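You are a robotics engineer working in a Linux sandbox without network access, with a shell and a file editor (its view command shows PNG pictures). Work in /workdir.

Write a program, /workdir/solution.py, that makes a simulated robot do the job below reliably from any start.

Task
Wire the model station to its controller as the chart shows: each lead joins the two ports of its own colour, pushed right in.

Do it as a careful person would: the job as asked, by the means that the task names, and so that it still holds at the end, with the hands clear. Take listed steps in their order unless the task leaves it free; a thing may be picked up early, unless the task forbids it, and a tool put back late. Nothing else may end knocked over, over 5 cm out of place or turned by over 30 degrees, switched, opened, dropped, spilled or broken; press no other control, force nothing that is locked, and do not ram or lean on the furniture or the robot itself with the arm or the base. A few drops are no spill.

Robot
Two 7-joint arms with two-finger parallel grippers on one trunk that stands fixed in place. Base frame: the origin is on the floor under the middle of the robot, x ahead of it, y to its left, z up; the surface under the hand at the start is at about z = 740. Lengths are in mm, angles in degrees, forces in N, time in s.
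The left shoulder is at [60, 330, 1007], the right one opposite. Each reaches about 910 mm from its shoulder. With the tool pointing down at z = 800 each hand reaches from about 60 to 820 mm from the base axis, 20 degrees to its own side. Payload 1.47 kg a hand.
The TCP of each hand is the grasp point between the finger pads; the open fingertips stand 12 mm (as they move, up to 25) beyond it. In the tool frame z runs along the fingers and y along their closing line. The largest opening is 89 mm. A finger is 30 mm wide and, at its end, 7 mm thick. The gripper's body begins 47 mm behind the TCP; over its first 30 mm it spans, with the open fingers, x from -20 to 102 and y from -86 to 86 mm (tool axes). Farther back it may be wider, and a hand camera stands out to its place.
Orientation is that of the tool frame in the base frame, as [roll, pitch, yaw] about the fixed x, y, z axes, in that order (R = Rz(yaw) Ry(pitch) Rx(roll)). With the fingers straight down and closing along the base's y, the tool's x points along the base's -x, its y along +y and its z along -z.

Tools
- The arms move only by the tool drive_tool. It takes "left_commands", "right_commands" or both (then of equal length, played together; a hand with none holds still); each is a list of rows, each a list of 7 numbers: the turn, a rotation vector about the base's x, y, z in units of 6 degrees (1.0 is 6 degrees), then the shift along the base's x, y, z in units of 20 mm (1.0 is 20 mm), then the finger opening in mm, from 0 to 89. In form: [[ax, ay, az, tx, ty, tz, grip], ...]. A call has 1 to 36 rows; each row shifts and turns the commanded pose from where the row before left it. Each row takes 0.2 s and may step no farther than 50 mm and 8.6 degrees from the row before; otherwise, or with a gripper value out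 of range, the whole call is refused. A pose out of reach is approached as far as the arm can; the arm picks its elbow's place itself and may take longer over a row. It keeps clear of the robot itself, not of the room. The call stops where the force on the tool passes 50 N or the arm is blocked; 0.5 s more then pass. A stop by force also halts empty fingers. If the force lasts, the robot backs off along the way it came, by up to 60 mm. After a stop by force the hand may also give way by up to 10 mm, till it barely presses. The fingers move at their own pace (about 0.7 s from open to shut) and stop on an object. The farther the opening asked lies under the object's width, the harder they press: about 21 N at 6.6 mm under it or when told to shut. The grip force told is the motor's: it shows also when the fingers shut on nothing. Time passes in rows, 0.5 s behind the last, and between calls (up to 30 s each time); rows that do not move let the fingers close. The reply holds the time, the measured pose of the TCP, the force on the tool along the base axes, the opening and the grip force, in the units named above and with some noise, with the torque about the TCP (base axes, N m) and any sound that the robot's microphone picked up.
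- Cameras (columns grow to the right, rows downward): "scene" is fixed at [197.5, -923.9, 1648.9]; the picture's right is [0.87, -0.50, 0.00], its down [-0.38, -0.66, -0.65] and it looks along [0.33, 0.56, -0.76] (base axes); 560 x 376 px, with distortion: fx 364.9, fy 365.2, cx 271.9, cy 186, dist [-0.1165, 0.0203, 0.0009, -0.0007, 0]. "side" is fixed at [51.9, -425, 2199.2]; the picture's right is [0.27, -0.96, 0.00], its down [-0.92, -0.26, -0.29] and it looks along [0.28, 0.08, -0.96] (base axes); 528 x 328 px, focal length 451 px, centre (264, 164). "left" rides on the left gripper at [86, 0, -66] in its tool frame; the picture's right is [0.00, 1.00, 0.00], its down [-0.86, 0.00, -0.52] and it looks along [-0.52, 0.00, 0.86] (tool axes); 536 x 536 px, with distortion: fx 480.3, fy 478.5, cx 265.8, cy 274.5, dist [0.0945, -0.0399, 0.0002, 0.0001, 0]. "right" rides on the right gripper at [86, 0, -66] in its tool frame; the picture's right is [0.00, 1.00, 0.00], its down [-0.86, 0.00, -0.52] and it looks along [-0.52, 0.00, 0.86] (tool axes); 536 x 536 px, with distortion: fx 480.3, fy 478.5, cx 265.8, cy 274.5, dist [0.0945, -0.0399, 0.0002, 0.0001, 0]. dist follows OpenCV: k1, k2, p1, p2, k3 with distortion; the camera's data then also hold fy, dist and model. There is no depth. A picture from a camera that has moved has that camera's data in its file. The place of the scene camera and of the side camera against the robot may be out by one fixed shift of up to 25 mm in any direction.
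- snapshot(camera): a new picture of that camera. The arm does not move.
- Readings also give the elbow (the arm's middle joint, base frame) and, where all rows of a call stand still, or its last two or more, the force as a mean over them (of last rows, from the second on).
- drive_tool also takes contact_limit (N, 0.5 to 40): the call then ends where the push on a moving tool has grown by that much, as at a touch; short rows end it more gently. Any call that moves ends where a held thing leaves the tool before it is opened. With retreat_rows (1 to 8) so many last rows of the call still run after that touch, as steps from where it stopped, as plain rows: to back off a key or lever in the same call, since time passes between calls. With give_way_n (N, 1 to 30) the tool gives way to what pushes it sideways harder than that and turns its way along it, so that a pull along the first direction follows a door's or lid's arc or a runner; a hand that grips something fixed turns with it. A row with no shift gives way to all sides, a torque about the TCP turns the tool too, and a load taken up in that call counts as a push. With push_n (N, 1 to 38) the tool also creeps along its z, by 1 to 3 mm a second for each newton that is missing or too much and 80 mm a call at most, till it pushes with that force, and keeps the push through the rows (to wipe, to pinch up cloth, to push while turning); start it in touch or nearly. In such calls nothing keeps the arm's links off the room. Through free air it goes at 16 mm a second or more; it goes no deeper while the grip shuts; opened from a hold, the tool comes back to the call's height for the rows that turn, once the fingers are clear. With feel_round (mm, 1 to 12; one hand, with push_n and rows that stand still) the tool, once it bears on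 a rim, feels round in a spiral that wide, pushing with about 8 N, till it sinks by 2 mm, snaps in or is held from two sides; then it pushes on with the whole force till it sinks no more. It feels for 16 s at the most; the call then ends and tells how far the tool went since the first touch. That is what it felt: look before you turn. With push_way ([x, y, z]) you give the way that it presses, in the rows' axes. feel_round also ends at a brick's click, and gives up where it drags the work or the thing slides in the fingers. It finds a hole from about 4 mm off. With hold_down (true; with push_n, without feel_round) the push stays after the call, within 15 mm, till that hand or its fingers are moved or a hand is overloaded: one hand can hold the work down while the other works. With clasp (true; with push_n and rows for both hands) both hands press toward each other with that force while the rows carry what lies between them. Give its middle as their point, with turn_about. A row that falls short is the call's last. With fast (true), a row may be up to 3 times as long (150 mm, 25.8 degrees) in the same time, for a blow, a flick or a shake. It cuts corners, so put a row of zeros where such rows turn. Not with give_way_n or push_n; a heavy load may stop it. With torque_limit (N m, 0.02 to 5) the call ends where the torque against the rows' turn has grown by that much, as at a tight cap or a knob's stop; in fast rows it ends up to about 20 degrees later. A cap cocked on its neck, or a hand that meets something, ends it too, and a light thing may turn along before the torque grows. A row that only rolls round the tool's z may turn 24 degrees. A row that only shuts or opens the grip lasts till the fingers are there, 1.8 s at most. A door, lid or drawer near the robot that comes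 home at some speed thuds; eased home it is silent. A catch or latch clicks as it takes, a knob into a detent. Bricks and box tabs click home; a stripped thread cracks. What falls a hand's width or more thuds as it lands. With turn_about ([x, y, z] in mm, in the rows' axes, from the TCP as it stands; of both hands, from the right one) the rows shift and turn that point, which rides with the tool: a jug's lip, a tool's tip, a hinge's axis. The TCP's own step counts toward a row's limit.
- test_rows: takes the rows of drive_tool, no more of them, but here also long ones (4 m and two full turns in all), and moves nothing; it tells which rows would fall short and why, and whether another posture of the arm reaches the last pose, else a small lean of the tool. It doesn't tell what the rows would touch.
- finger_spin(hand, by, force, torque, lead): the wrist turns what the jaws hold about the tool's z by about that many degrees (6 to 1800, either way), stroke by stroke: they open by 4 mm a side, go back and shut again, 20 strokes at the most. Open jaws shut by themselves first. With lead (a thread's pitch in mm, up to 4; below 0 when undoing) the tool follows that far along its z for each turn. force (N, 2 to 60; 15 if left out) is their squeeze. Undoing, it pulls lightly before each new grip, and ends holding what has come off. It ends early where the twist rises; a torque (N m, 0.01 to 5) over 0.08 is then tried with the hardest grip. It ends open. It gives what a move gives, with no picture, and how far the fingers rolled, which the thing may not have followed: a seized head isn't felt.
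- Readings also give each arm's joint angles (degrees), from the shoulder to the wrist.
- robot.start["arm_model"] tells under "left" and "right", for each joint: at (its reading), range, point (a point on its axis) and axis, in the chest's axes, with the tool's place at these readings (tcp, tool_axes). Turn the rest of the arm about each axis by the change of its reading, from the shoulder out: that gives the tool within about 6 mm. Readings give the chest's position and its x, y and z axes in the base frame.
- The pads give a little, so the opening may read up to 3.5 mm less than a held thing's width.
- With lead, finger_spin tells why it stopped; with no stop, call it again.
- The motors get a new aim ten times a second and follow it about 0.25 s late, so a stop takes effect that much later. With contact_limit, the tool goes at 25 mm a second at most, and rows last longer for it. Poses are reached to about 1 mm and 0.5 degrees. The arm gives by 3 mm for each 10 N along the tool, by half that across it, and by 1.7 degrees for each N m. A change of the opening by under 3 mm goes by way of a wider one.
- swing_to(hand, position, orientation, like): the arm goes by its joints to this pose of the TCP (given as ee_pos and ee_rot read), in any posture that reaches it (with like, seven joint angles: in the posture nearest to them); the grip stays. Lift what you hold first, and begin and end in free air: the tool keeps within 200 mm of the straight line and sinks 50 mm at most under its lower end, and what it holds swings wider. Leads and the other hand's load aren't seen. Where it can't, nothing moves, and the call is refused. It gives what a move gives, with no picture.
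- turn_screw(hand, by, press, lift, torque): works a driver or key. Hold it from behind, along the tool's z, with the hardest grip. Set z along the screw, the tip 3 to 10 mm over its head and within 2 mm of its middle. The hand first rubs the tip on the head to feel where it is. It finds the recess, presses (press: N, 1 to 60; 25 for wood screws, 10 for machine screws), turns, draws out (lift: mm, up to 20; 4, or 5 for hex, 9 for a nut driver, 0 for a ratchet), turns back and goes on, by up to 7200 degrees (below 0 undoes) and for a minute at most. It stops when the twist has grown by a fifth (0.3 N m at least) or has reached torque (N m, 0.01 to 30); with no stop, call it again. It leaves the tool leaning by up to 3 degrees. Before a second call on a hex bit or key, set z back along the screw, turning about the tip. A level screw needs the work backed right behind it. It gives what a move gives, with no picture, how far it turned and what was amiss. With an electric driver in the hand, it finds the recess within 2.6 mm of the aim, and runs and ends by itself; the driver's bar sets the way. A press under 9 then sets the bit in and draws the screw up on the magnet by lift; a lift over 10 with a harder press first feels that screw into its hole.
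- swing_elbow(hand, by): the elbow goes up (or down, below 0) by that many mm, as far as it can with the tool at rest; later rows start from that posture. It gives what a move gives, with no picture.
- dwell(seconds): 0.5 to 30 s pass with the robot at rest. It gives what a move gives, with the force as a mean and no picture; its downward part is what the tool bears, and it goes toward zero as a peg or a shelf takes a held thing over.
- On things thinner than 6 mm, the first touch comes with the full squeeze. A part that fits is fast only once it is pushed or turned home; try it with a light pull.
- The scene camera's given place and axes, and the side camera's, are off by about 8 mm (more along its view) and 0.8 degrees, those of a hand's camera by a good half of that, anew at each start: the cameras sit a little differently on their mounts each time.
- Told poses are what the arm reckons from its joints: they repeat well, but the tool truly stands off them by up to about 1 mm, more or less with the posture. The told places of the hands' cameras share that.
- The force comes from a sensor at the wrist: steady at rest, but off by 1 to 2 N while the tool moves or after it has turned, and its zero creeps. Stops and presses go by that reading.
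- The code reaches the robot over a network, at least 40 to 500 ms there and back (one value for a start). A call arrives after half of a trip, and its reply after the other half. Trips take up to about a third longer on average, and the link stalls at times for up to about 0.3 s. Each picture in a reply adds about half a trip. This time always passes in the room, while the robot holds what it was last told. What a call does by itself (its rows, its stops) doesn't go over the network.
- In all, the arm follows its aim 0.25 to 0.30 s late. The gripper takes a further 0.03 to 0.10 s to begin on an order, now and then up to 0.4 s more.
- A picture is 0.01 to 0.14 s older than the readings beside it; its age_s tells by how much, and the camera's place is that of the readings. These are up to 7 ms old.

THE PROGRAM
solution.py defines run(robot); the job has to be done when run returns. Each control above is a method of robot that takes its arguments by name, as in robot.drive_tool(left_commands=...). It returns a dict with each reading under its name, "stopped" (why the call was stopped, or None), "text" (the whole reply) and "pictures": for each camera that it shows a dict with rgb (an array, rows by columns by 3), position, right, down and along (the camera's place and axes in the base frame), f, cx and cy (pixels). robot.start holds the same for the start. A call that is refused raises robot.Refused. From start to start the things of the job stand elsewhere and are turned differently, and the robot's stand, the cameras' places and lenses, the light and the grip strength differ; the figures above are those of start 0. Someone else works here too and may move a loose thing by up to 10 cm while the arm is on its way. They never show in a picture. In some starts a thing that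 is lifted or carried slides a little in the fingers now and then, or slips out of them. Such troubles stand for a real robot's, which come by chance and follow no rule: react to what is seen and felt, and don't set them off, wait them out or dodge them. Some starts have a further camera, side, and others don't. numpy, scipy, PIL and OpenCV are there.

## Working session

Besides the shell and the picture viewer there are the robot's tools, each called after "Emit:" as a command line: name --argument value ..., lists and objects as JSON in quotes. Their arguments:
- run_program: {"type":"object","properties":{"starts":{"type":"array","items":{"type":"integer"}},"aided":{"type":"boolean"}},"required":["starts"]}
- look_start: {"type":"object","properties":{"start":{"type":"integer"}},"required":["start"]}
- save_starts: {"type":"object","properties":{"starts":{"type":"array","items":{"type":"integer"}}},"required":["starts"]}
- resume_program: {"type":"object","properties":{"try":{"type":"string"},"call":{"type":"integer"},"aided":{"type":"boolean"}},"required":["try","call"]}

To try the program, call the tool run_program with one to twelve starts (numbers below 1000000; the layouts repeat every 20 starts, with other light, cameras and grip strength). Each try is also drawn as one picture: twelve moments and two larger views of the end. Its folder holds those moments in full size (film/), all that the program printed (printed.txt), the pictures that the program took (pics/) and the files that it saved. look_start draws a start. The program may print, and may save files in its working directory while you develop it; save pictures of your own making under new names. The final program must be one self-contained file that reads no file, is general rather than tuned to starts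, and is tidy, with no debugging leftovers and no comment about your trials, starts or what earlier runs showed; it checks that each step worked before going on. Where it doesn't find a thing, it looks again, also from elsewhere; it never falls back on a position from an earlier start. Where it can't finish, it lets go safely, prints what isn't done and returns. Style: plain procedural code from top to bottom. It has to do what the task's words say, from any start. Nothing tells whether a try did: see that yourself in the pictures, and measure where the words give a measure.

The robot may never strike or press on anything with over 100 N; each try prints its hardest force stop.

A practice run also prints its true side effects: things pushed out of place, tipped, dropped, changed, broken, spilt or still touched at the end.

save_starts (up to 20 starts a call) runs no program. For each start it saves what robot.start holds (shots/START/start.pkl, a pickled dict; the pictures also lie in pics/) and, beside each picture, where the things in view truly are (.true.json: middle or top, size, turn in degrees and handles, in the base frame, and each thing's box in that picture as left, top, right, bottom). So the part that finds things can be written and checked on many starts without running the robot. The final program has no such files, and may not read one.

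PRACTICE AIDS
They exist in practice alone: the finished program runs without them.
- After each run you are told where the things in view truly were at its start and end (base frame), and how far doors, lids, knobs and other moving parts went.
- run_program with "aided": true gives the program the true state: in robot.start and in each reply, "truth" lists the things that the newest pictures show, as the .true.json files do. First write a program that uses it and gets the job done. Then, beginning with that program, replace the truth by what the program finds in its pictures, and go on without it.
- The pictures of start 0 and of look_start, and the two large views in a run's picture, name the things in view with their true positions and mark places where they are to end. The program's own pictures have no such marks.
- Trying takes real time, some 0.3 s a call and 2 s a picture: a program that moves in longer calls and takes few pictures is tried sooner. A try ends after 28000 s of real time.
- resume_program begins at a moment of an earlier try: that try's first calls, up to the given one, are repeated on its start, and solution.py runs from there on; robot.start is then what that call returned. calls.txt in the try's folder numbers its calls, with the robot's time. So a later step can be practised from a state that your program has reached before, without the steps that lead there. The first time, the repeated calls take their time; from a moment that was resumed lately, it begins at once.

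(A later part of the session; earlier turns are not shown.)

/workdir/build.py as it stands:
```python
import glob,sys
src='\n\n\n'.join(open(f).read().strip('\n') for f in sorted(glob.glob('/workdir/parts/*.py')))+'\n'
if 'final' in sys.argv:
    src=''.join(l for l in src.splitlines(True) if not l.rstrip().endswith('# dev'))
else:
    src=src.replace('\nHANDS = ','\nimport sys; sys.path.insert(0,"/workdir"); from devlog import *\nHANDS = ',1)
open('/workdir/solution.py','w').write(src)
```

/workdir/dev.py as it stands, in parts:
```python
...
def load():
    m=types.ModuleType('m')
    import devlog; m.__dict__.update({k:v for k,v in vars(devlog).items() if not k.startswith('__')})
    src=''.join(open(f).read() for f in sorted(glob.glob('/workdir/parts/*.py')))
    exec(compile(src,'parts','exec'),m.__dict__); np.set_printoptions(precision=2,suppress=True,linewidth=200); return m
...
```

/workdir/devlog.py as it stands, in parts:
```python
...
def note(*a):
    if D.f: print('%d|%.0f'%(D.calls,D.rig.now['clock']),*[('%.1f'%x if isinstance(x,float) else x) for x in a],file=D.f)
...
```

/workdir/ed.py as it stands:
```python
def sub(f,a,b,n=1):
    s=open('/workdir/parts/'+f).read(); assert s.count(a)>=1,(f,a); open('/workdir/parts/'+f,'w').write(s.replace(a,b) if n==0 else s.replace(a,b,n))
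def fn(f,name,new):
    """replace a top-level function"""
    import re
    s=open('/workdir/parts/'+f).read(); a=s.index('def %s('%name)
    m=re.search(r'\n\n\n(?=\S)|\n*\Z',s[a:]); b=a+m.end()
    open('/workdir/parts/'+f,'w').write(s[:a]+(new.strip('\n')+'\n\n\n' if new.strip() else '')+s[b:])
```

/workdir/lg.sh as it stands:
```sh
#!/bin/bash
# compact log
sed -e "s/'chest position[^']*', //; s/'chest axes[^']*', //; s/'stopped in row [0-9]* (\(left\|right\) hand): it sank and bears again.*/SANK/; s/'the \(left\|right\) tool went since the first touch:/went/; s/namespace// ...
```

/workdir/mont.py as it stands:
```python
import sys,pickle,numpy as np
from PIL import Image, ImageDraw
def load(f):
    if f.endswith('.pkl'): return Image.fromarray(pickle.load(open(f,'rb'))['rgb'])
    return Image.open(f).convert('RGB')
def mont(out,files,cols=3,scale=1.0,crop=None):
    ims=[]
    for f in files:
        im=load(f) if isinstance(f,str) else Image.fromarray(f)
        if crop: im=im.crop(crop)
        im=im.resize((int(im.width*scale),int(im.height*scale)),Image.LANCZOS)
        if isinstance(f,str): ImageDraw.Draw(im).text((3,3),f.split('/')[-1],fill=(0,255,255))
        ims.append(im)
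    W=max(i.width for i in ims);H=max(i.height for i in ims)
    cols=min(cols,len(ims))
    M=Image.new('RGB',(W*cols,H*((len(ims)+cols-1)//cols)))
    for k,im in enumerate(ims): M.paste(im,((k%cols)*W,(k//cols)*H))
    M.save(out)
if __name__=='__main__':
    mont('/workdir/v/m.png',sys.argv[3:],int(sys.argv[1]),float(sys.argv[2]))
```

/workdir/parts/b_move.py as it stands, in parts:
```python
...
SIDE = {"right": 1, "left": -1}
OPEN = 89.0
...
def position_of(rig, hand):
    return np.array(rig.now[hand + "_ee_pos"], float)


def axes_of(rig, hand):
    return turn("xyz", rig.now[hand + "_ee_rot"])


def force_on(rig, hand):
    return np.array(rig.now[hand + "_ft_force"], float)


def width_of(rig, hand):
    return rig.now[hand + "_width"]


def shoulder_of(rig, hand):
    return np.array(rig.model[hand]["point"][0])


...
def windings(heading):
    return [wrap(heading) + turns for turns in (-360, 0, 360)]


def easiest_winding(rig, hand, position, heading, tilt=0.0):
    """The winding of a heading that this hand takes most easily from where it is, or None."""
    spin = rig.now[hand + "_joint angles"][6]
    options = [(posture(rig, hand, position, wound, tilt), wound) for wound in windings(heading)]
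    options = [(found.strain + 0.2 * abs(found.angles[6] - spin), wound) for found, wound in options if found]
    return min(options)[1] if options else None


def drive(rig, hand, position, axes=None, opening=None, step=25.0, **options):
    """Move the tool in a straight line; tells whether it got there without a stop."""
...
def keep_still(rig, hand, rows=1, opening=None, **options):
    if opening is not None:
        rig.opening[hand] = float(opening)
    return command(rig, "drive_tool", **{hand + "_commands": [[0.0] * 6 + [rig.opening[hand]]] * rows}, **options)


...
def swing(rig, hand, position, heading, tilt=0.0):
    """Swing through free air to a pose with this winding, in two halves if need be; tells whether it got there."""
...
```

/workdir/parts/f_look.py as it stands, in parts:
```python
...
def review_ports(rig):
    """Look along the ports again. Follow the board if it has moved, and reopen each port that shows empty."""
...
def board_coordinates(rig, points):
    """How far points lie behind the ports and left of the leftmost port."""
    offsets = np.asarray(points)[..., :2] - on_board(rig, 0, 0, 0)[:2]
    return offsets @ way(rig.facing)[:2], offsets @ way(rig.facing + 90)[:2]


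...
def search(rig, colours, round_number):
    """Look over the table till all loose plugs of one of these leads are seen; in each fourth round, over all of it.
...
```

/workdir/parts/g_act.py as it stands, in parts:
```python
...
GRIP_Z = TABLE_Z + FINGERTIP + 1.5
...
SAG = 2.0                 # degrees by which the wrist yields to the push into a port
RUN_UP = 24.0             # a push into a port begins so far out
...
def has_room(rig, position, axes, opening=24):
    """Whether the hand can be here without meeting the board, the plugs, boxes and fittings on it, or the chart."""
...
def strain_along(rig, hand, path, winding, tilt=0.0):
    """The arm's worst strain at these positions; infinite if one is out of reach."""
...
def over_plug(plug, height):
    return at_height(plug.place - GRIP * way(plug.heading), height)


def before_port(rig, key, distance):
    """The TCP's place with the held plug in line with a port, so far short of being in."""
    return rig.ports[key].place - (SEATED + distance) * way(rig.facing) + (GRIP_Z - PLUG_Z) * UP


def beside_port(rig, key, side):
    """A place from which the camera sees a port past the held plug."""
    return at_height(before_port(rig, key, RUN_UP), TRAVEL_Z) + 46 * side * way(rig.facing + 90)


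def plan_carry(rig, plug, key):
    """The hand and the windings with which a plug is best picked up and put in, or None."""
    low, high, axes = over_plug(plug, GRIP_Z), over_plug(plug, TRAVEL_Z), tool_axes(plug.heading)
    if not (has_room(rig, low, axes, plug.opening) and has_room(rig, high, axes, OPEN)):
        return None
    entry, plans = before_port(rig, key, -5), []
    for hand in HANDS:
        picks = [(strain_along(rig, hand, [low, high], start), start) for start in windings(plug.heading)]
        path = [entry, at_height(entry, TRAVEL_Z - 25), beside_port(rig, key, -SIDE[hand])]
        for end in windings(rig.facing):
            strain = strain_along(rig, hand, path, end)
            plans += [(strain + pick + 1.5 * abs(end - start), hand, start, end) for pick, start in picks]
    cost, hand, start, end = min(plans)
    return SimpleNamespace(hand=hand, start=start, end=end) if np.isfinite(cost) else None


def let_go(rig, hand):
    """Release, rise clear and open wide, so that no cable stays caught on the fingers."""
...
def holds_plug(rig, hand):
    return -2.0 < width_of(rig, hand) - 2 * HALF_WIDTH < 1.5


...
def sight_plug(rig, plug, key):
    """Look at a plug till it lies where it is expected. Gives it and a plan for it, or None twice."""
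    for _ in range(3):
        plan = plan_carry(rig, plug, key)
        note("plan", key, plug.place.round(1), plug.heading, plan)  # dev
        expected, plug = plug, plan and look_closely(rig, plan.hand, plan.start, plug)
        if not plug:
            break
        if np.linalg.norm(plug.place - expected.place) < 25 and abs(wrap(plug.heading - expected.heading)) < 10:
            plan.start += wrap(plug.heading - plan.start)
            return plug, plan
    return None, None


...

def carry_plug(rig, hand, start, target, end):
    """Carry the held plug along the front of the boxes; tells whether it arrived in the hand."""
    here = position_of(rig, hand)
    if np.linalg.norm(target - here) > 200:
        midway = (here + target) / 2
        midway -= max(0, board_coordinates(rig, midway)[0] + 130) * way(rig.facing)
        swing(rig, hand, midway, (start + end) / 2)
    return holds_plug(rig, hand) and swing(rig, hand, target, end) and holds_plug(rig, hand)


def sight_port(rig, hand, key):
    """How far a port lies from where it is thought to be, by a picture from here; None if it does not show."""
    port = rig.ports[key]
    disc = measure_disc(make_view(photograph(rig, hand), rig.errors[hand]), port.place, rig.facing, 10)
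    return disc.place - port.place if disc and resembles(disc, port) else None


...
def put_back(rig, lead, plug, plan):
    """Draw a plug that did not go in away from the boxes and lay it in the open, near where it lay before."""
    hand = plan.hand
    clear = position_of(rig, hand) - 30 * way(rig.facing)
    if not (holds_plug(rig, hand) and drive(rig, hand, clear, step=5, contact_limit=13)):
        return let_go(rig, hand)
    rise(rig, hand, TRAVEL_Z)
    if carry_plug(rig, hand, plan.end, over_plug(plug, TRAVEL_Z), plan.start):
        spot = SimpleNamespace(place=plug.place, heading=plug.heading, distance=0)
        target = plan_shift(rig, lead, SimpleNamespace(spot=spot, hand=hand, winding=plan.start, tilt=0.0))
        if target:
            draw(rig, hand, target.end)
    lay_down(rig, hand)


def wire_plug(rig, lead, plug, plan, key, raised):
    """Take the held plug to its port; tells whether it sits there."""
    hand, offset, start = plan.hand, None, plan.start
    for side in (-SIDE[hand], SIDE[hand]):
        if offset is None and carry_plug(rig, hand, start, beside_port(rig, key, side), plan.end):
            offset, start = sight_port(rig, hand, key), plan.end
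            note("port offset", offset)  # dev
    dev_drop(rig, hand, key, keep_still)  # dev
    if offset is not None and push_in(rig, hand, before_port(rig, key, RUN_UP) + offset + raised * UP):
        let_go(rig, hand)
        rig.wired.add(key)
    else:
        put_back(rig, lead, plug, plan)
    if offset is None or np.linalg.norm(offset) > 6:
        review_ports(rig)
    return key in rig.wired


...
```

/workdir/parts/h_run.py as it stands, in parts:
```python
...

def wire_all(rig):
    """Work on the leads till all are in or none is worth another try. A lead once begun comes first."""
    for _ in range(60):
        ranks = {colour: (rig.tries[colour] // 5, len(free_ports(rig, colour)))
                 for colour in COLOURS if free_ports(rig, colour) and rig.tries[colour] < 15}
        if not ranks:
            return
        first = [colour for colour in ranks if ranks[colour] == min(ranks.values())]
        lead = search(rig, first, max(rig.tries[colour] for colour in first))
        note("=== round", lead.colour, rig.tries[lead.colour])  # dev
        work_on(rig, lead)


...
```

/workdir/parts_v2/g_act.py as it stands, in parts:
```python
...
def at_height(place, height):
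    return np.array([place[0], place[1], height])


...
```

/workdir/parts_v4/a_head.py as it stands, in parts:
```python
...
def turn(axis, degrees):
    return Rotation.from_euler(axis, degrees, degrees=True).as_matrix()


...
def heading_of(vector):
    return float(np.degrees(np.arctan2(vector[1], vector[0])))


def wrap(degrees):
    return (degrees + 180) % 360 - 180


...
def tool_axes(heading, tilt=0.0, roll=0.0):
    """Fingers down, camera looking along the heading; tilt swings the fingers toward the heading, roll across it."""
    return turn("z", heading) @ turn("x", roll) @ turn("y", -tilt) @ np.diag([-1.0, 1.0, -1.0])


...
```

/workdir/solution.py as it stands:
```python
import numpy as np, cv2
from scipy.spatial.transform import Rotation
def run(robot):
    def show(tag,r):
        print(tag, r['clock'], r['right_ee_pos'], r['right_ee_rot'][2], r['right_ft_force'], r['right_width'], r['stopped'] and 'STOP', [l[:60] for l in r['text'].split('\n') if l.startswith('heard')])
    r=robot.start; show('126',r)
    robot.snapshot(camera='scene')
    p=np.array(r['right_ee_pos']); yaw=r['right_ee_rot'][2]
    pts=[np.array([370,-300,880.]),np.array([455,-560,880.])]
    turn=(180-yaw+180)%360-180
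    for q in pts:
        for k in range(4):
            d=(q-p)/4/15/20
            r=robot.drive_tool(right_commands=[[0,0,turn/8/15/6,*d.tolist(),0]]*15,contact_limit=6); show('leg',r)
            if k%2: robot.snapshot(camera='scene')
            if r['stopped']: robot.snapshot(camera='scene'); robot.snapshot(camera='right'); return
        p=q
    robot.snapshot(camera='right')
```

```bash
cd /workdir; python3 - <<'E'
from ed import *
fn('b_move.py','draw','''
def draw(rig, hand, position, turned=0.0, limit=4):
    """Move a hand that holds a lead, leg by leg and as far as the arm goes, and turn it by so much on the way.
    Stops as soon as the cable drags on something; tells whether it stayed slack."""
    start, axes, slack = position_of(rig, hand), axes_of(rig, hand), force_on(rig, hand)
    legs = 1 + int(max(np.linalg.norm(position - start) / 75, abs(turned) / 30))
    for share in np.arange(1, legs + 1) / legs:
        point, wanted = start + share * (position - start), turn("z", share * turned) @ axes
        if not drive(rig, hand, point, wanted, step=5, contact_limit=limit):
            return False
        if np.linalg.norm(force_on(rig, hand) - slack) > limit:
            return False
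        if np.linalg.norm(position_of(rig, hand) - point) > 8 or np.linalg.norm(axes_of(rig, hand) - wanted) > 0.1:
            note("fell short", position_of(rig, hand) - point, np.linalg.norm(axes_of(rig, hand) - wanted))  # dev
            break
    return True
''')
sub('b_move.py','''def easiest_winding(''','''def winding_of(rig, hand):
    """The tool's heading, wound as the wrist is now."""
    bearing = heading_of(position_of(rig, hand) - shoulder_of(rig, hand))
    rough = bearing + 180 - SIDE[hand] * rig.now[hand + "_joint angles"][6]
    return rough + wrap(heading_of(-axes_of(rig, hand)[:, 0]) - rough)


def easiest_winding(''')
fn('g_act.py','plan_carry','''
def plan_carry(rig, plug, key):
    """The hand and the windings with which a plug is best picked up and put in, or None; also the side from which
    to look at the port, if possible the one toward the other box, where the cable has more slack."""
    low, high, axes = over_plug(plug, GRIP_Z), over_plug(plug, TRAVEL_Z), tool_axes(plug.heading)
    if not (has_room(rig, low, axes, plug.opening) and has_room(rig, high, axes, OPEN)):
        return None
    entry, inward, plans = before_port(rig, key, -5), 1 if key[0] == "station" else -1, []
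    for hand in HANDS:
        picks = [(strain_along(rig, hand, [low, high], start), start) for start in windings(plug.heading)]
        for end, side in product(windings(rig.facing), (1, -1)):
            path = [entry, at_height(entry, TRAVEL_Z - 25), beside_port(rig, key, side)]
            cost = strain_along(rig, hand, path, end) + 10 * (side != inward)
            plans += [(cost + pick + 1.5 * abs(end - start), hand, start, end, side) for pick, start in picks]
    cost, hand, start, end, side = min(plans)
    return SimpleNamespace(hand=hand, start=start, end=end, side=side) if np.isfinite(cost) else None
''')
fn('g_act.py','carry_plug','''
def carry_plug(rig, hand, target, end):
    """Carry the held plug along the front of the boxes, slowly, as its cable may be wound round another.
    Tells whether it arrived in the hand."""
    here = position_of(rig, hand)
    stops = [(target, end)]
    if np.linalg.norm(target - here) > 200:
        midway = (here + target) / 2
        midway -= max(0, board_coordinates(rig, midway)[0] + 130) * way(rig.facing)
        stops.insert(0, (midway, (winding_of(rig, hand) + end) / 2))
    for point, winding in stops:
        if not (draw(rig, hand, point, winding - winding_of(rig, hand), limit=6) and holds_plug(rig, hand)):
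            note("dragged", position_of(rig, hand), force_on(rig, hand), width_of(rig, hand))  # dev
            return False
        before = np.array(rig.now[hand + "_joint angles"])  # dev
        arrived = swing(rig, hand, point, winding)
        note("carried", force_on(rig, hand), np.abs(before - rig.now[hand + "_joint angles"]).max())  # dev
    return arrived and holds_plug(rig, hand)
''')
fn('g_act.py','push_in','''
def withstands_pull(rig, hand):
    """Pull lightly at the held plug and ease off again; tells whether it stayed in its port."""
    forward, pushed = way(rig.facing), position_of(rig, hand)
    drive(rig, hand, pushed - 3 * forward, step=1.5)
    gave = (pushed - position_of(rig, hand)) @ forward
    note("pull", "gave %.1f" % gave, force_on(rig, hand), width_of(rig, hand))  # dev
    drive(rig, hand, position_of(rig, hand) + 3 * forward, step=2)
    return gave < 1.0 and holds_plug(rig, hand)


def push_in(rig, hand, ready):
    """From just before a port, push the held plug in till it snaps; tells whether it is fast.
    One that sticks halfway is pushed again, at last with a new grip, which lets it line up with the port."""
    forward, axes = way(rig.facing), tool_axes(rig.facing, SAG)
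    drive(rig, hand, ready + 25 * UP, axes)
    drive(rig, hand, ready, axes, step=5, contact_limit=8)
    note("ready", position_of(rig, hand) - ready, width_of(rig, hand))  # dev
    if np.linalg.norm(position_of(rig, hand) - ready) > 3:
        return False
    for last in (False, False, True):
        if last:
            keep_still(rig, hand, opening=20)
            keep_still(rig, hand, opening=0)
        if not holds_plug(rig, hand):
            return False
        reply = keep_still(rig, hand, rows=3, push_n=16, push_way=forward.tolist(), feel_round=5)
        short = RUN_UP - (position_of(rig, hand) - ready) @ forward
        note("feel", "short %.1f" % short, position_of(rig, hand) - ready, rig.now[hand + "_ee_rot"][1], "snap" in reply["text"], reply["text"].split("first touch:")[-1][:20].split("\\n")[0], (reply["stopped"] or "")[30:70])  # dev
        if short > 7.5:
            return False
        if ("snap" in reply["text"] or (last and short < 0)) and withstands_pull(rig, hand):
            return True
    return False
''')
sub('g_act.py','drive(rig, hand, clear, step=5, contact_limit=13)','drive(rig, hand, clear, step=5, contact_limit=20)')
sub('g_act.py','carry_plug(rig, hand, plan.end, over_plug(plug, TRAVEL_Z), plan.start)','carry_plug(rig, hand, over_plug(plug, TRAVEL_Z), plan.start)')
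sub('g_act.py','''    hand, offset, start = plan.hand, None, plan.start
    for side in (-SIDE[hand], SIDE[hand]):
        if offset is None and carry_plug(rig, hand, start, beside_port(rig, key, side), plan.end):
            offset, start = sight_port(rig, hand, key), plan.end
            note("port offset", offset)  # dev
''','''    hand, offset = plan.hand, None
    for side in (plan.side, -plan.side):
        if offset is not None or not carry_plug(rig, hand, beside_port(rig, key, side), plan.end):
            break
        offset = sight_port(rig, hand, key)
        note("port offset", offset)  # dev
''')
sub('h_run.py','''            wire_all(rig)
            review_ports(rig)
            wire_all(rig)
''','''            for _ in range(3):
                wire_all(rig)
                review_ports(rig)
                if len(rig.wired) == len(rig.ports):
                    break
''')
s=open('dev.py').read().replace("src=''.join(","src='\\n\\n'.join("); open('dev.py','w').write(s)
E
python3 build.py; cat > t_m.py <<'E'
import sys,glob,re,pickle,numpy as np,dev
m=dev.load()
from types import SimpleNamespace as NS
for run in sys.argv[1:]:
    fs=sorted(glob.glob(run+'/s*.pkl'))
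    bad=0
    for f in fs:
        hand,pic,st=pickle.load(open(f,'rb')); rig=NS(**st)
        w=m.winding_of(rig,hand)
        b=m.heading_of(m.position_of(rig,hand)-m.shoulder_of(rig,hand))+180-m.SIDE[hand]*rig.now[hand+'_joint angles'][6]
        bad=max(bad,abs(w-b))
    print(run,'max rough error',round(bad))
    for l in open(run+'/log.txt'):
        g=re.search(r"plan \('(\w+)', '(\w+)'\) \[(.*?)\] ([-\d.]+) namespace\(hand='(\w+)'",l)
        if g:
            plug=NS(place=np.array(g[3].split(),float),heading=float(g[4]),opening=30)
            p=m.plan_carry(rig,plug,(g[1],g[2])); print(g[1][0]+g[2][:3],g[5][0],'->',p.hand[0],p.side,end=' | ')
    print()
E
OPENBLAS_NUM_THREADS=1 python3 t_m.py runs/011_start47 runs/011_start48 runs/011_start56 runs/009_start21
```

```text
runs/011_start47 max rough error 23
cred l -> l -1 | sred r -> r 1 | cwhi r -> r -1 | swhi r -> r 1 | cyel r -> r -1 | syel r -> r 1 | cgre r -> r -1 | sgre r -> r 1 | cbla l -> l -1 | sbla r -> r -1 | cblu r -> r -1 | sblu r -> r 1 | sblu r -> r 1 | 
runs/011_start48 max rough error 20
cblu r -> r -1 | sblu r -> r 1 | sblu r -> r 1 | cwhi r -> r -1 | swhi r -> r 1 | cred l -> l 1 | sred r -> r 1 | cbla r -> r -1 | sbla r -> r 1 | cyel r -> r -1 | syel r -> r 1 | syel r -> r 1 | cgre r -> r -1 | sgre r -> r 1 | sgre r -> r 1 | 
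runs/011_start56 max rough error 23
cwhi l -> l -1 | swhi r -> r 1 | cblu r -> r -1 | sblu r -> r 1 | cred l -> l -1 | sred r -> r -1 | cbla l -> l -1 | sbla r -> r -1 | cgre l -> l -1 | sgre r -> r -1 | cyel l -> l -1 | syel r -> r -1 | 
runs/009_start21 max rough error 21
cred l -> l -1 | sred r -> r -1 | cwhi l -> l -1 | swhi r -> r 1 | cblu l -> l 1 | sblu r -> r 1 | sblu r -> r 1 | cyel l -> l -1 | syel r -> r -1 | cgre l -> l -1 | sgre r -> r -1 | cbla l -> l -1 | sbla r -> r -1 | 
```

```bash
cd /workdir; grep -c devlog solution.py
```

```text
1
```

Emit:
run_program --starts '[81,101,121,84,87,88,95,82]'

```text
start 81: the program ran to its end; ended at 993 s after 445 calls; force stops 0; side effects: none; picture: runs/018_start81/film.png
truly, at the start (base frame, mm): yellow lead middle [592.0, 200.0, 742.0]; yellow plug middle [743.0, 187.0, 746.0], turned 72.0 degrees; yellow plug middle [731.0, 149.0, 746.0], turned 73.0 degrees; red lead middle [255.0, -91.0, 744.0]; red plug middle [225.0, 58.0, 746.0], turned 179.0 degrees; red plug middle [265.0, 57.0, 746.0], turned 179.0 degrees; blue lead middle [333.0, -84.0, 743.0]; blue plug middle [309.0, 65.0, 746.0], turned 177.0 degrees; blue plug middle [349.0, 63.0, 746.0], turned 177.0 degrees; white lead middle [350.0, -32.0, 743.0]; white plug middle [392.0, 113.0, 746.0], turned 154.0 degrees; white plug middle [428.0, 95.0, 746.0], turned 154.0 degrees; black lead middle [656.0, 392.0, 740.0]; black plug middle [800.0, 350.0, 746.0], turned 64.0 degrees; black plug middle [783.0, 314.0, 746.0], turned 64.0 degrees; green lead middle [750.0, 136.0, 742.0]
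truly, at the end (base frame, mm): yellow lead middle [410.0, -248.0, 768.0]; yellow plug middle [493.0, -441.0, 781.0], turned 87.0 degrees; yellow plug middle [499.0, -75.0, 781.0], turned 88.0 degrees; red lead middle [406.0, -185.0, 764.0]; red plug middle [495.0, -349.0, 781.0], turned 87.0 degrees; red plug middle [501.0, 17.0, 781.0], turned 88.0 degrees; blue lead middle [415.0, -335.0, 760.0]; blue plug middle [497.0, -213.0, 781.0], turned 89.0 degrees; blue plug middle [492.0, -486.0, 781.0], turned 88.0 degrees; white lead middle [436.0, -344.0, 763.0]; white plug middle [491.0, -533.0, 781.0], turned 84.0 degrees; white plug middle [498.0, -167.0, 781.0], turned 88.0 degrees; black lead middle [392.0, -163.0, 762.0]; black plug middle [500.0, -29.0, 781.0], turned -91.0 degrees; black plug middle [495.0, -303.0, 781.0], turned -88.0 degrees; green lead middle [384.0, -242.0, 771.0]
All six leads are plugged in.

start 101: the program ran to its end; ended at 1054 s after 446 calls; force stops 0; side effects: none; picture: runs/018_start101/film.png
truly, at the start (base frame, mm): yellow lead middle [592.0, 200.0, 742.0]; yellow plug middle [743.0, 187.0, 746.0], turned 72.0 degrees; yellow plug middle [731.0, 149.0, 746.0], turned 73.0 degrees; red lead middle [255.0, -91.0, 744.0]; red plug middle [225.0, 58.0, 746.0], turned 179.0 degrees; red plug middle [265.0, 57.0, 746.0], turned 179.0 degrees; blue lead middle [333.0, -84.0, 743.0]; blue plug middle [309.0, 65.0, 746.0], turned 177.0 degrees; blue plug middle [349.0, 63.0, 746.0], turned 177.0 degrees; white lead middle [350.0, -32.0, 743.0]; white plug middle [392.0, 113.0, 746.0], turned 154.0 degrees; white plug middle [428.0, 95.0, 746.0], turned 154.0 degrees; black lead middle [656.0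, 392.0, 740.0]; black plug middle [800.0, 350.0, 746.0], turned 64.0 degrees; black plug middle [783.0, 314.0, 746.0], turned 64.0 degrees; green lead middle [750.0, 136.0, 742.0]
truly, at the end (base frame, mm): yellow lead middle [412.0, -253.0, 769.0]; yellow plug middle [499.0, -75.0, 781.0], turned -92.0 degrees; yellow plug middle [493.0, -441.0, 781.0], turned 95.0 degrees; red lead middle [406.0, -184.0, 766.0]; red plug middle [494.0, -349.0, 781.0], turned 87.0 degrees; red plug middle [501.0, 17.0, 781.0], turned 87.0 degrees; blue lead middle [417.0, -337.0, 763.0]; blue plug middle [497.0, -213.0, 781.0], turned 89.0 degrees; blue plug middle [492.0, -486.0, 781.0], turned 88.0 degrees; white lead middle [438.0, -345.0, 765.0]; white plug middle [491.0, -533.0, 781.0], turned 64.0 degrees; white plug middle [498.0, -167.0, 781.0], turned 89.0 degrees; black lead middle [394.0, -164.0, 762.0]; black plug middle [500.0, -29.0, 781.0], turned -91.0 degrees; black plug middle [495.0, -303.0, 781.0], turned -91.0 degrees; green lead middle [377.0, -247.0, 770.0]
All six leads are plugged in.

start 121: the program ran to its end; ended at 896 s after 440 calls; force stops 0; side effects: none; picture: runs/018_start121/film.png
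truly, at the start (base frame, mm): yellow lead middle [592.0, 200.0, 742.0]; yellow plug middle [743.0, 187.0, 746.0], turned 72.0 degrees; yellow plug middle [731.0, 149.0, 746.0], turned 73.0 degrees; red lead middle [255.0, -91.0, 744.0]; red plug middle [225.0, 58.0, 746.0], turned 179.0 degrees; red plug middle [265.0, 57.0, 746.0], turned 179.0 degrees; blue lead middle [333.0, -84.0, 743.0]; blue plug middle [309.0, 65.0, 746.0], turned 177.0 degrees; blue plug middle [349.0, 63.0, 746.0], turned 177.0 degrees; white lead middle [350.0, -32.0, 743.0]; white plug middle [392.0, 113.0, 746.0], turned 154.0 degrees; white plug middle [428.0, 95.0, 746.0], turned 154.0 degrees; black lead middle [656.0, 392.0, 740.0]; black plug middle [800.0, 350.0, 746.0], turned 64.0 degrees; black plug middle [783.0, 314.0, 746.0], turned 64.0 degrees; green lead middle [750.0, 136.0, 742.0]
truly, at the end (base frame, mm): yellow lead middle [412.0, -249.0, 769.0]; yellow plug middle [493.0, -441.0, 781.0], turned 88.0 degrees; yellow plug middle [499.0, -75.0, 781.0], turned 88.0 degrees; red lead middle [406.0, -177.0, 769.0]; red plug middle [494.0, -349.0, 781.0], turned 87.0 degrees; red plug middle [501.0, 17.0, 781.0], turned 88.0 degrees; blue lead middle [426.0, -338.0, 769.0]; blue plug middle [492.0, -486.0, 781.0], turned 88.0 degrees; blue plug middle [497.0, -213.0, 781.0], turned 90.0 degrees; white lead middle [445.0, -353.0, 763.0]; white plug middle [491.0, -533.0, 781.0], turned -90.0 degrees; white plug middle [498.0, -167.0, 781.0], turned 89.0 degrees; black lead middle [392.0, -164.0, 767.0]; black plug middle [500.0, -29.0, 781.0], turned -91.0 degrees; black plug middle [495.0, -303.0, 781.0], turned -92.0 degrees; green lead middle [375.0, -245.0,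 771.0]
All six leads are plugged in.

start 84: the program ran to its end; ended at 903 s after 417 calls; force stops 0; side effects: none; picture: runs/018_start84/film.png
truly, at the start (base frame, mm): yellow lead middle [583.0, -10.0, 743.0]; yellow plug middle [734.0, -18.0, 746.0], turned 74.0 degrees; yellow plug middle [723.0, -57.0, 746.0], turned 74.0 degrees; red lead middle [320.0, -125.0, 745.0]; blue lead middle [341.0, -134.0, 744.0]; blue plug middle [348.0, 14.0, 746.0], turned -180.0 degrees; white lead middle [417.0, -150.0, 742.0]; white plug middle [389.0, -1.0, 746.0], turned 178.0 degrees; white plug middle [429.0, -2.0, 746.0], turned 178.0 degrees; black lead middle [692.0, 265.0, 742.0]; black plug middle [842.0, 282.0, 746.0], turned 84.0 degrees; black plug middle [838.0, 242.0, 746.0], turned 84.0 degrees; green lead middle [670.0, 58.0, 743.0]; green plug middle [790.0, 147.0, 746.0], turned 118.0 degrees; green plug middle [809.0, 112.0, 746.0], turned 118.0 degrees; test plank middle [542.0, -407.0, 797.0], turned -91.0 degrees
truly, at the end (base frame, mm): yellow lead middle [397.0, -395.0, 764.0]; yellow plug middle [497.0, -218.0, 781.0], turned -93.0 degrees; yellow plug middle [493.0, -584.0, 781.0], turned -97.0 degrees; red lead middle [428.0, -314.0, 766.0]; red plug middle [494.0, -492.0, 781.0], turned -40.0 degrees; red plug middle [498.0, -126.0, 781.0], turned 89.0 degrees; blue lead middle [410.0, -465.0, 755.0]; blue plug middle [492.0, -630.0, 781.0], turned -90.0 degrees; blue plug middle [495.0, -356.0, 781.0], turned 90.0 degrees; white lead middle [399.0, -472.0, 751.0]; white plug middle [491.0, -676.0, 781.0], turned 86.0 degrees; white plug middle [496.0, -310.0, 781.0], turned 90.0 degrees; black lead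 middle [393.0, -309.0, 757.0]; black plug middle [497.0, -172.0, 781.0], turned -92.0 degrees; black plug middle [494.0, -446.0, 781.0], turned 92.0 degrees; green lead middle [374.0, -370.0, 767.0]
All six leads are plugged in.

start 87: the program ran to its end; ended at 916 s after 443 calls; force stops 0; side effects: none; picture: runs/018_start87/film.png
truly, at the start (base frame, mm): yellow lead middle [726.0, -16.0, 742.0]; yellow plug middle [845.0, 76.0, 746.0], turned 115.0 degrees; yellow plug middle [862.0, 40.0, 746.0], turned 115.0 degrees; red lead middle [296.0, -197.0, 744.0]; red plug middle [236.0, -59.0, 746.0], turned -165.0 degrees; red plug middle [274.0, -48.0, 746.0], turned -165.0 degrees; blue lead middle [327.0, -188.0, 743.0]; blue plug middle [310.0, -38.0, 746.0], turned 178.0 degrees; blue plug middle [350.0, -39.0, 746.0], turned 178.0 degrees; white lead middle [380.0, -123.0, 743.0]; white plug middle [434.0, 18.0, 746.0], turned 150.0 degrees; white plug middle [469.0, -1.0, 746.0], turned 150.0 degrees; black lead middle [592.0, 175.0, 742.0]; black plug middle [735.0, 223.0, 746.0], turned 96.0 degrees; black plug middle [739.0, 184.0, 746.0], turned 96.0 degrees; green lead middle [688.0, 153.0, 743.0]
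truly, at the end (base frame, mm): yellow lead middle [420.0, -411.0, 769.0]; yellow plug middle [510.0, -234.0, 781.0], turned -90.0 degrees; yellow plug middle [514.0, -600.0, 781.0], turned 100.0 degrees; red lead middle [450.0, -353.0, 768.0]; red plug middle [513.0, -508.0, 781.0], turned -84.0 degrees; red plug middle [509.0, -143.0, 781.0], turned 90.0 degrees; blue lead middle [462.0, -456.0, 761.0]; blue plug middle [514.0, -646.0, 781.0], turned 90.0 degrees; blue plug middle [512.0, -372.0, 781.0], turned 90.0 degrees; white lead middle [449.0, -474.0, 768.0]; white plug middle [515.0, -691.0, 781.0], turned -93.0 degrees; white plug middle [511.0, -326.0, 781.0], turned 91.0 degrees; black lead middle [408.0, -325.0, 757.0]; black plug middle [513.0, -462.0, 781.0], turned 81.0 degrees; black plug middle [510.0, -188.0, 781.0], turned 91.0 degrees; green lead middle [402.0, -403.0, 768.0]
All six leads are plugged in.

start 88: the program ran to its end; ended at 999 s after 449 calls; force stops 0; side effects: none; picture: runs/018_start88/film.png
truly, at the start (base frame, mm): yellow lead middle [624.0, 76.0, 744.0]; yellow plug middle [763.0, 19.0, 746.0], turned 60.0 degrees; yellow plug middle [744.0, -15.0, 746.0], turned 60.0 degrees; red lead middle [230.0, -235.0, 742.0]; red plug middle [216.0, -85.0, 746.0], turned 173.0 degrees; red plug middle [256.0, -89.0, 746.0], turned 173.0 degrees; blue lead middle [336.0, -240.0, 744.0]; blue plug middle [303.0, -94.0, 746.0], turned -178.0 degrees; blue plug middle [342.0, -92.0, 746.0], turned -178.0 degrees; white lead middle [399.0, -181.0, 742.0]; white plug middle [387.0, -30.0, 746.0], turned 171.0 degrees; white plug middle [426.0, -36.0, 746.0], turned 171.0 degrees; black lead middle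 [585.0, 73.0, 744.0]; black plug middle [727.0, 123.0, 746.0], turned 99.0 degrees; black plug middle [734.0, 84.0, 746.0], turned 99.0 degrees; green lead middle [686.0, 69.0, 744.0]
truly, at the end (base frame, mm): yellow lead middle [433.0, -484.0, 769.0]; yellow plug middle [509.0, -671.0, 781.0], turned 91.0 degrees; yellow plug middle [500.0, -305.0, 781.0], turned -86.0 degrees; red lead middle [394.0, -400.0, 762.0]; red plug middle [507.0, -579.0, 781.0], turned 90.0 degrees; red plug middle [498.0, -213.0, 781.0], turned 91.0 degrees; blue lead middle [414.0, -582.0, 754.0]; blue plug middle [510.0, -717.0, 781.0], turned -89.0 degrees; blue plug middle [504.0, -443.0, 781.0], turned 89.0 degrees; white lead middle [446.0, -561.0, 762.0]; white plug middle [511.0, -763.0, 781.0], turned -89.0 degrees; white plug middle [503.0, -397.0, 781.0], turned 92.0 degrees; black lead middle [399.0, -389.0, 756.0]; black plug middle [506.0, -533.0, 781.0], turned 85.0 degrees; black plug middle [499.0, -259.0, 781.0], turned 89.0 degrees; green lead middle [406.0, -457.0, 772.0]
All six leads are plugged in.

start 95: the program ran to its end; ended at 1014 s after 428 calls; force stops 0; side effects: none; picture: runs/018_start95/film.png
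truly, at the start (base frame, mm): yellow lead middle [626.0, 54.0, 745.0]; yellow plug middle [733.0, 161.0, 746.0], turned 123.0 degrees; yellow plug middle [755.0, 128.0, 746.0], turned 123.0 degrees; red lead middle [266.0, -50.0, 743.0]; red plug middle [267.0, 98.0, 746.0], turned -177.0 degrees; blue lead middle [345.0, -56.0, 743.0]; blue plug middle [304.0, 89.0, 746.0], turned -177.0 degrees; blue plug middle [344.0, 92.0, 746.0], turned -177.0 degrees; white lead middle [406.0, -59.0, 742.0]; white plug middle [378.0, 89.0, 746.0], turned 178.0 degrees; white plug middle [418.0, 88.0, 746.0], turned 178.0 degrees; black lead middle [632.0, 343.0, 742.0]; black plug middle [777.0, 386.0, 746.0], turned 94.0 degrees; black plug middle [780.0, 346.0, 746.0], turned 94.0 degrees; green lead middle [745.0, 197.0, 746.0]; green plug middle [895.0, 215.0, 746.0], turned 84.0 degrees
truly, at the end (base frame, mm): yellow lead middle [400.0, -323.0, 764.0]; yellow plug middle [509.0, -157.0, 781.0], turned -91.0 degrees; yellow plug middle [503.0, -522.0, 781.0], turned -145.0 degrees; red lead middle [407.0, -264.0, 759.0]; red plug middle [504.0, -431.0, 781.0], turned 88.0 degrees; red plug middle [511.0, -65.0, 781.0], turned 88.0 degrees; blue lead middle [402.0, -413.0, 775.0]; blue plug middle [502.0, -568.0, 781.0], turned -91.0 degrees; blue plug middle [507.0, -295.0, 781.0], turned 89.0 degrees; white lead middle [422.0, -401.0, 753.0]; white plug middle [501.0, -614.0, 781.0], turned 89.0 degrees; white plug middle [507.0, -249.0, 781.0], turned 90.0 degrees; black lead middle [404.0, -237.0, 759.0]; black plug middle [510.0, -111.0, 781.0], turned 91.0 degrees; black plug middle [505.0, -384.0, 781.0], turned -99.0 degrees; green lead middle [397.0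, -331.0, 760.0]
All six leads are plugged in.

start 82: the program ran to its end; ended at 1001 s after 427 calls; force stops 0; side effects: none; picture: runs/018_start82/film.png
truly, at the start (base frame, mm): yellow lead middle [673.0, 243.0, 743.0]; yellow plug middle [823.0, 217.0, 748.0], turned 95.0 degrees; yellow plug middle [812.0, 205.0, 746.0], turned 86.0 degrees; red lead middle [283.0, 15.0, 744.0]; red plug middle [230.0, 156.0, 746.0], turned -171.0 degrees; red plug middle [269.0, 163.0, 746.0], turned -171.0 degrees; blue lead middle [352.0, 34.0, 743.0]; blue plug middle [306.0, 177.0, 746.0], turned -175.0 degrees; blue plug middle [345.0, 181.0, 746.0], turned -175.0 degrees; white lead middle [427.0, 63.0, 745.0]; white plug middle [393.0, 211.0, 746.0], turned -180.0 degrees; white plug middle [433.0, 211.0, 746.0], turned 180.0 degrees; black lead middle [692.0, 380.0, 742.0]; black plug middle [820.0, 460.0, 746.0], turned 109.0 degrees; black plug middle [833.0, 422.0, 746.0], turned 109.0 degrees; green lead middle [765.0, 191.0, 743.0]
truly, at the end (base frame, mm): yellow lead middle [402.0, -221.0, 766.0]; yellow plug middle [503.0, -401.0, 781.0], turned -86.0 degrees; yellow plug middle [485.0, -35.0, 781.0], turned 93.0 degrees; red lead middle [419.0, -139.0, 764.0]; red plug middle [498.0, -309.0, 781.0], turned 91.0 degrees; red plug middle [480.0, 57.0, 781.0], turned 92.0 degrees; blue lead middle [414.0, -279.0, 758.0]; blue plug middle [505.0, -446.0, 781.0], turned -88.0 degrees; blue plug middle [492.0, -173.0, 781.0], turned 96.0 degrees; white lead middle [416.0, -287.0, 759.0]; white plug middle [508.0, -492.0, 781.0], turned 90.0 degrees; white plug middle [489.0, -127.0, 781.0], turned 93.0 degrees; black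 lead middle [389.0, -139.0, 763.0]; black plug middle [496.0, -263.0, 781.0], turned -86.0 degrees; black plug middle [483.0, 11.0, 781.0], turned 91.0 degrees; green lead middle [395.0, -209.0, 765.0]
All six leads are plugged in.
```

```bash
cd /workdir; rm -rf parts_v5; cp -r parts parts_v5; for f in runs/018*/log.txt; do echo "== $f rounds $(grep -c '=== round' $f) feels $(grep -c ' feel ' $f)"; grep -E "fell short|dragged|REFUSED|heard|out of reach|by plug|shifted|laid False|offset None" $f | cut -c1-170; grep " feel " $f | grep -v True | cut -c1-150; done; echo; grep -h " carried " runs/018*/log.txt | sed 's/[][]/ /g' | awk '{print sqrt($3*$3+$4*$4+$5*$5), $6}' > /tmp/c.txt; sort -n /tmp/c.txt | tail -n 4; echo; sort -k2 -n /tmp/c.txt | tail -n 8; grep -h "port offset" runs/018*/log.txt | sed 's/[][]/ /g' | awk '{print sqrt($4*$4+$5*$5)}' | sort -n | tail -n 3;  grep -h " feel " runs/018*/log.txt | sed 's/[][]/ /g' | awk '{print sqrt($6*$6+$7*$7),$6,$7}' | sort -n | tail -n 6
```

```text
== runs/018_start101/log.txt rounds 11 feels 12
132|302 by plug [372.5 -64.5 746. ] ('right', 90.0, array([372.5, -73. , 765. ]), array([372.5, -19. , 765. ]), 20) namespace(end=array([ 300.1, -100.5,  815. ]))
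142|326 shifted True 12.4 [ 300.1 -100.5  815. ]
226|514 REFUSED swing_to it found no way there; nothing moved {'position': array([ 250.,  560., 1080.]), 'like': array([ -50.,  -35.,    0.,  130.,    0.,   85., -110.])}
== runs/018_start121/log.txt rounds 10 feels 12
132|258 by plug [357.  -50.5 746. ] ('right', 104.0, array([358.7, -58.2, 765. ]), array([345.6,  -5.8, 765. ]), 20) namespace(end=array([300.7, -99.8, 815. ]))
141|277 shifted True 12.4 [300.7 -99.8 815. ]
== runs/018_start81/log.txt rounds 11 feels 12
132|279 by plug [371. -61. 746.] ('right', 87.0, array([369. , -70.5, 765. ]), array([371.9, -16.6, 765. ]), 20) namespace(end=array([ 301.3, -100.3,  815. ]))
141|300 shifted True 11.9 [ 301.3 -100.3  815. ]
386|860 REFUSED swing_to it found no way there; nothing moved {'position': array([ 250.,  560., 1080.]), 'like': array([ -50.,  -35.,    0.,  130.,    0.,   85., -110.])}
== runs/018_start82/log.txt rounds 9 feels 12
== runs/018_start84/log.txt rounds 9 feels 12
== runs/018_start87/log.txt rounds 10 feels 12
134|260 by plug [435.5 -73.  746. ] ('right', 82.0, array([428.2, -84.9, 765. ]), array([428.2, -84.9, 765. ]), 20) namespace(end=array([350.3, -83.6, 815. ]))
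143|276 shifted True 12.1 [350.3 -83.6 815. ]
== runs/018_start88/log.txt rounds 10 feels 12
258|568 by plug [482.  89. 746.] ('right', 345.0, array([473.8,  90.8, 765. ]), array([473.8,  90.8, 765. ]), 20) namespace(end=array([394.8, -65.3, 815. ]))
267|580 by plug [487.5  72.5 746. ] ('right', 340.0, array([481. ,  75.1, 765. ]), array([481. ,  75.1, 765. ]), 20) namespace(end=array([394.8, -65.3, 815. ]))
300|656    >> swing_to ['heard: thud, thud']
== runs/018_start95/log.txt rounds 9 feels 12

1.71464 9.2
1.73494 2.8
1.772 33.6
1.84932 11.7

0.316228 69.9
0.412311 71.1
0.547723 71.1
0.424264 71.2
1.0198 72.4
0.141421 75.2
1.30384 84.2
0.640312 89.7
1.9
2
2.20227
1.92094 1.2 1.5
1.97231 1. 1.7
2.10238 0.9 -1.9
2.12132 -1.5 1.5
2.20227 1.4 -1.7
2.40416 1.7 -1.7
```

```bash
cd /workdir; ./lg.sh runs/018_start88 230 | awk -F'|' '$1>=170 && $1<=345' | grep -v "carried\|ready\|pull\|offset\|down\|shut"
```

```text
176|383 search right []
179|388 search left [('black', 3, [(734, 86, 12, 0.89, 1), (728, 125, 10, 0.89, 0)]), ('yellow', 5, [(764, 20, -29, 0.94, 0), (744, -14, -27, 0.92, 0)]), ('green', 3, [(836, 106, 5, 0.92, 0), (838, 66, 6, 0.91, 0)])]
179|388 === round black 0
179|388 take black (spot=namespace(place=array([480.9,  31.8, 746. ]), heading=133.12319680436846, opening=24, end=1, distance=269.2936486499773), hand='left', winding=133.1231968043685, tilt=-0.0) namespace(top=array([ 480.9,   3
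185|399    >> drive_tool ["stopped in row 7 (left hand): the force on the tool changed by as much as was asked
185|401 touch [-0.1  0.9  0.1] 24
187|404 pinched 2.4 [0.1 0.7 1. ]
198|442 laid True 2.4
205|455 search right [('black', 1, [(370, -80, 79, 0.9, 0), (322, -56, 88, 0.89, 0)])]
205|455 === round black 1
205|455 plan ('controller', 'black') [370.5 -79.5 746. ] 79.0 (hand='right', start=79.0, end=1.5923150001308102, side=-1)
207|458 close [([321.0, -58.0], 88.0, 0.92, 0, 30, 1), ([369.0, -81.0], 79.0, 0.91, 0, 30, 1)]
221|489 feel short -2.1 [26.   1.4 -1.7] -0.3 True  [12.9, 0.4, 0.1]  it sank and bears again, or is held fro
226|496 plan ('station', 'black') [322.  -56.5 746. ] 88.0 (hand='right', start=88.0, end=1.5923150001308102, side=1)
228|500 close [([321.5, -58.0], 87.0, 0.92, 0, 30, 1)]
245|543 feel short -1.8 [25.8  0.8  0.6] -0.3 True  [6.6, 0.0, 1.1]  it sank and bears again, or is held fro
252|552 search right []
255|558 search left [('yellow', 1, [(532, 52, -15, 0.92, 0)]), ('green', 1, [(482, 89, -14, 0.83, 2), (488, 72, -21, 0.74, 2)])]
255|558 === round green 0
258|568 close [([482.5, 88.5], -15.0, 0.85, 2, 20, 0), ([489.0, 72.0], -20.0, 0.75, 2, 20, 0)]
258|568 by plug [482.  89. 746.] ('right', 345.0, array([473.8,  90.8, 765. ]), array([473.8,  90.8, 765. ]), 20) (end=array([394.8, -65.3, 815. ]))
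262|573    >> drive_tool ["stopped in row 4 (right hand): the force on the tool changed by as much as was asked
262|574 touch [-0.1  1.1 13.4] 20
267|580 close [([483.0, 89.0], -14.0, 0.85, 2, 20, 1), ([489.5, 72.0], -20.0, 0.75, 2, 20, 0)]
267|580 by plug [487.5  72.5 746. ] ('right', 340.0, array([481. ,  75.1, 765. ]), array([481. ,  75.1, 765. ]), 20) (end=array([394.8, -65.3, 815. ]))
271|584    >> drive_tool ["stopped in row 4 (right hand): the force on the tool changed by as much as was asked
271|586 touch [ 0.4  0.3 13.3] 20
276|595 search right []
279|602 search left [('yellow', 1, [(532, 51, -15, 0.93, 0)])]
282|610 search right [('yellow', 2, [(532, 51, -15, 0.93, 0), (396, 80, -73, 0.87, 2)]), ('green', 3, [(488, 76, -19, 0.76, 2), (452, 90, -22, 0.72, 2)])]
282|610 === round yellow 0
282|610 take yellow (spot=namespace(place=array([286.4, 190.6, 746. ]), heading=-133.14997624949712, opening=14, end=1, distance=190.58394565844483), hand='left', winding=226.85002375050288, tilt=-0.0) namespace(top=array([ 286.4,
289|624    >> drive_tool ["stopped in row 8 (left hand): the force on the tool changed by as much as was asked
289|626 touch [ 1.  -0.3  0. ] 14
291|628 pinched 2.0 [ 1.1 -0.1  1. ]
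300|656    >> swing_to ['heard: thud, thud']
303|670 laid True 2.0
310|683 search right [('yellow', 2, [(360, -136, 94, 0.93, 0), (321, -17, 94, 0.93, 0)])]
310|683 === round yellow 1
310|683 plan ('controller', 'yellow') [ 360.  -135.5  746. ] 94.0 (hand='right', start=94.0, end=1.5923150001308102, side=-1)
312|685 close [([320.0, -16.5], 95.0, 0.93, 0, 30, 1), ([359.5, -136.5], 94.0, 0.91, 0, 30, 1)]
326|717 feel short -1.4 [25.4  0.9 -1.9] -0.2 True  [13.1, 0.5, -0.1]  it sank and bears again, or is held fro
331|724 plan ('station', 'yellow') [321. -17. 746.] 94.0 (hand='right', start=94.0, end=1.5923150001308102, side=1)
333|728 close [([321.0, -19.5], 97.0, 0.93, 0, 30, 1)]
```

```bash
cd /workdir; ls runs/018_start88/s*.png | sed 's/.*\/s//; s/.png//' | tr '\n' ' '; python3 mont.py 4 0.66 runs/018_start88/s{179,205,255,258,267,279,282,287}.png; ./lg.sh runs/018_start88 200 | awk -F'|' '$1>=345 && $1<=400' | grep -v "carried\|ready\|pull\|offset\|down\|shut"
```

```text
003 005 007 009 011 014 016 018 021 023 025 038 048 064 074 076 089 099 116 126 129 140 151 166 176 179 183 205 207 218 228 242 252 255 258 267 276 279 282 287 310 312 323 333 350 360 363 366 371 393 395 407 417 432 442 444 446 448 353|780 feel short -1.2 [25.2  1.   0.7] -1.4 True  [7.8, 0.1, 1.7]  it sank and bears again, or is held fro
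360|789 search right []
363|795 search left []
366|801 search right [('green', 1, [(272, 100, 92, 0.93, 0), (316, 120, 69, 0.91, 0)])]
366|801 === round green 1
366|801 take green (spot=namespace(place=array([ 228. , -141.9,  746. ]), heading=0.8140102097854083, opening=24, end=0, distance=238.19410053764116), hand='left', winding=0.8140102097854083, tilt=0.0
373|815    >> drive_tool ["stopped in row 8 (left hand): the force on the tool changed by as much as was asked
373|817 touch [-0.4  0.1  0.1] 24
375|820 pinched 2.8 [-0.4  0.2  1.1]
386|858 laid True 2.8
393|870 search right [('green', 1, [(320, -88, 113, 0.91, 0), (385, -95, 100, 0.89, 0)])]
393|870 === round green 2
393|870 plan ('controller', 'green') [385. -95. 746.] 100.0 (hand='right', start=100.0, end=1.5923150001308102, side=-1)
395|874 close [([384.0, -97.0], 101.0, 0.9, 0, 30, 1), ([318.5, -88.5], 114.0, 0.9, 0, 30, 1)]
```

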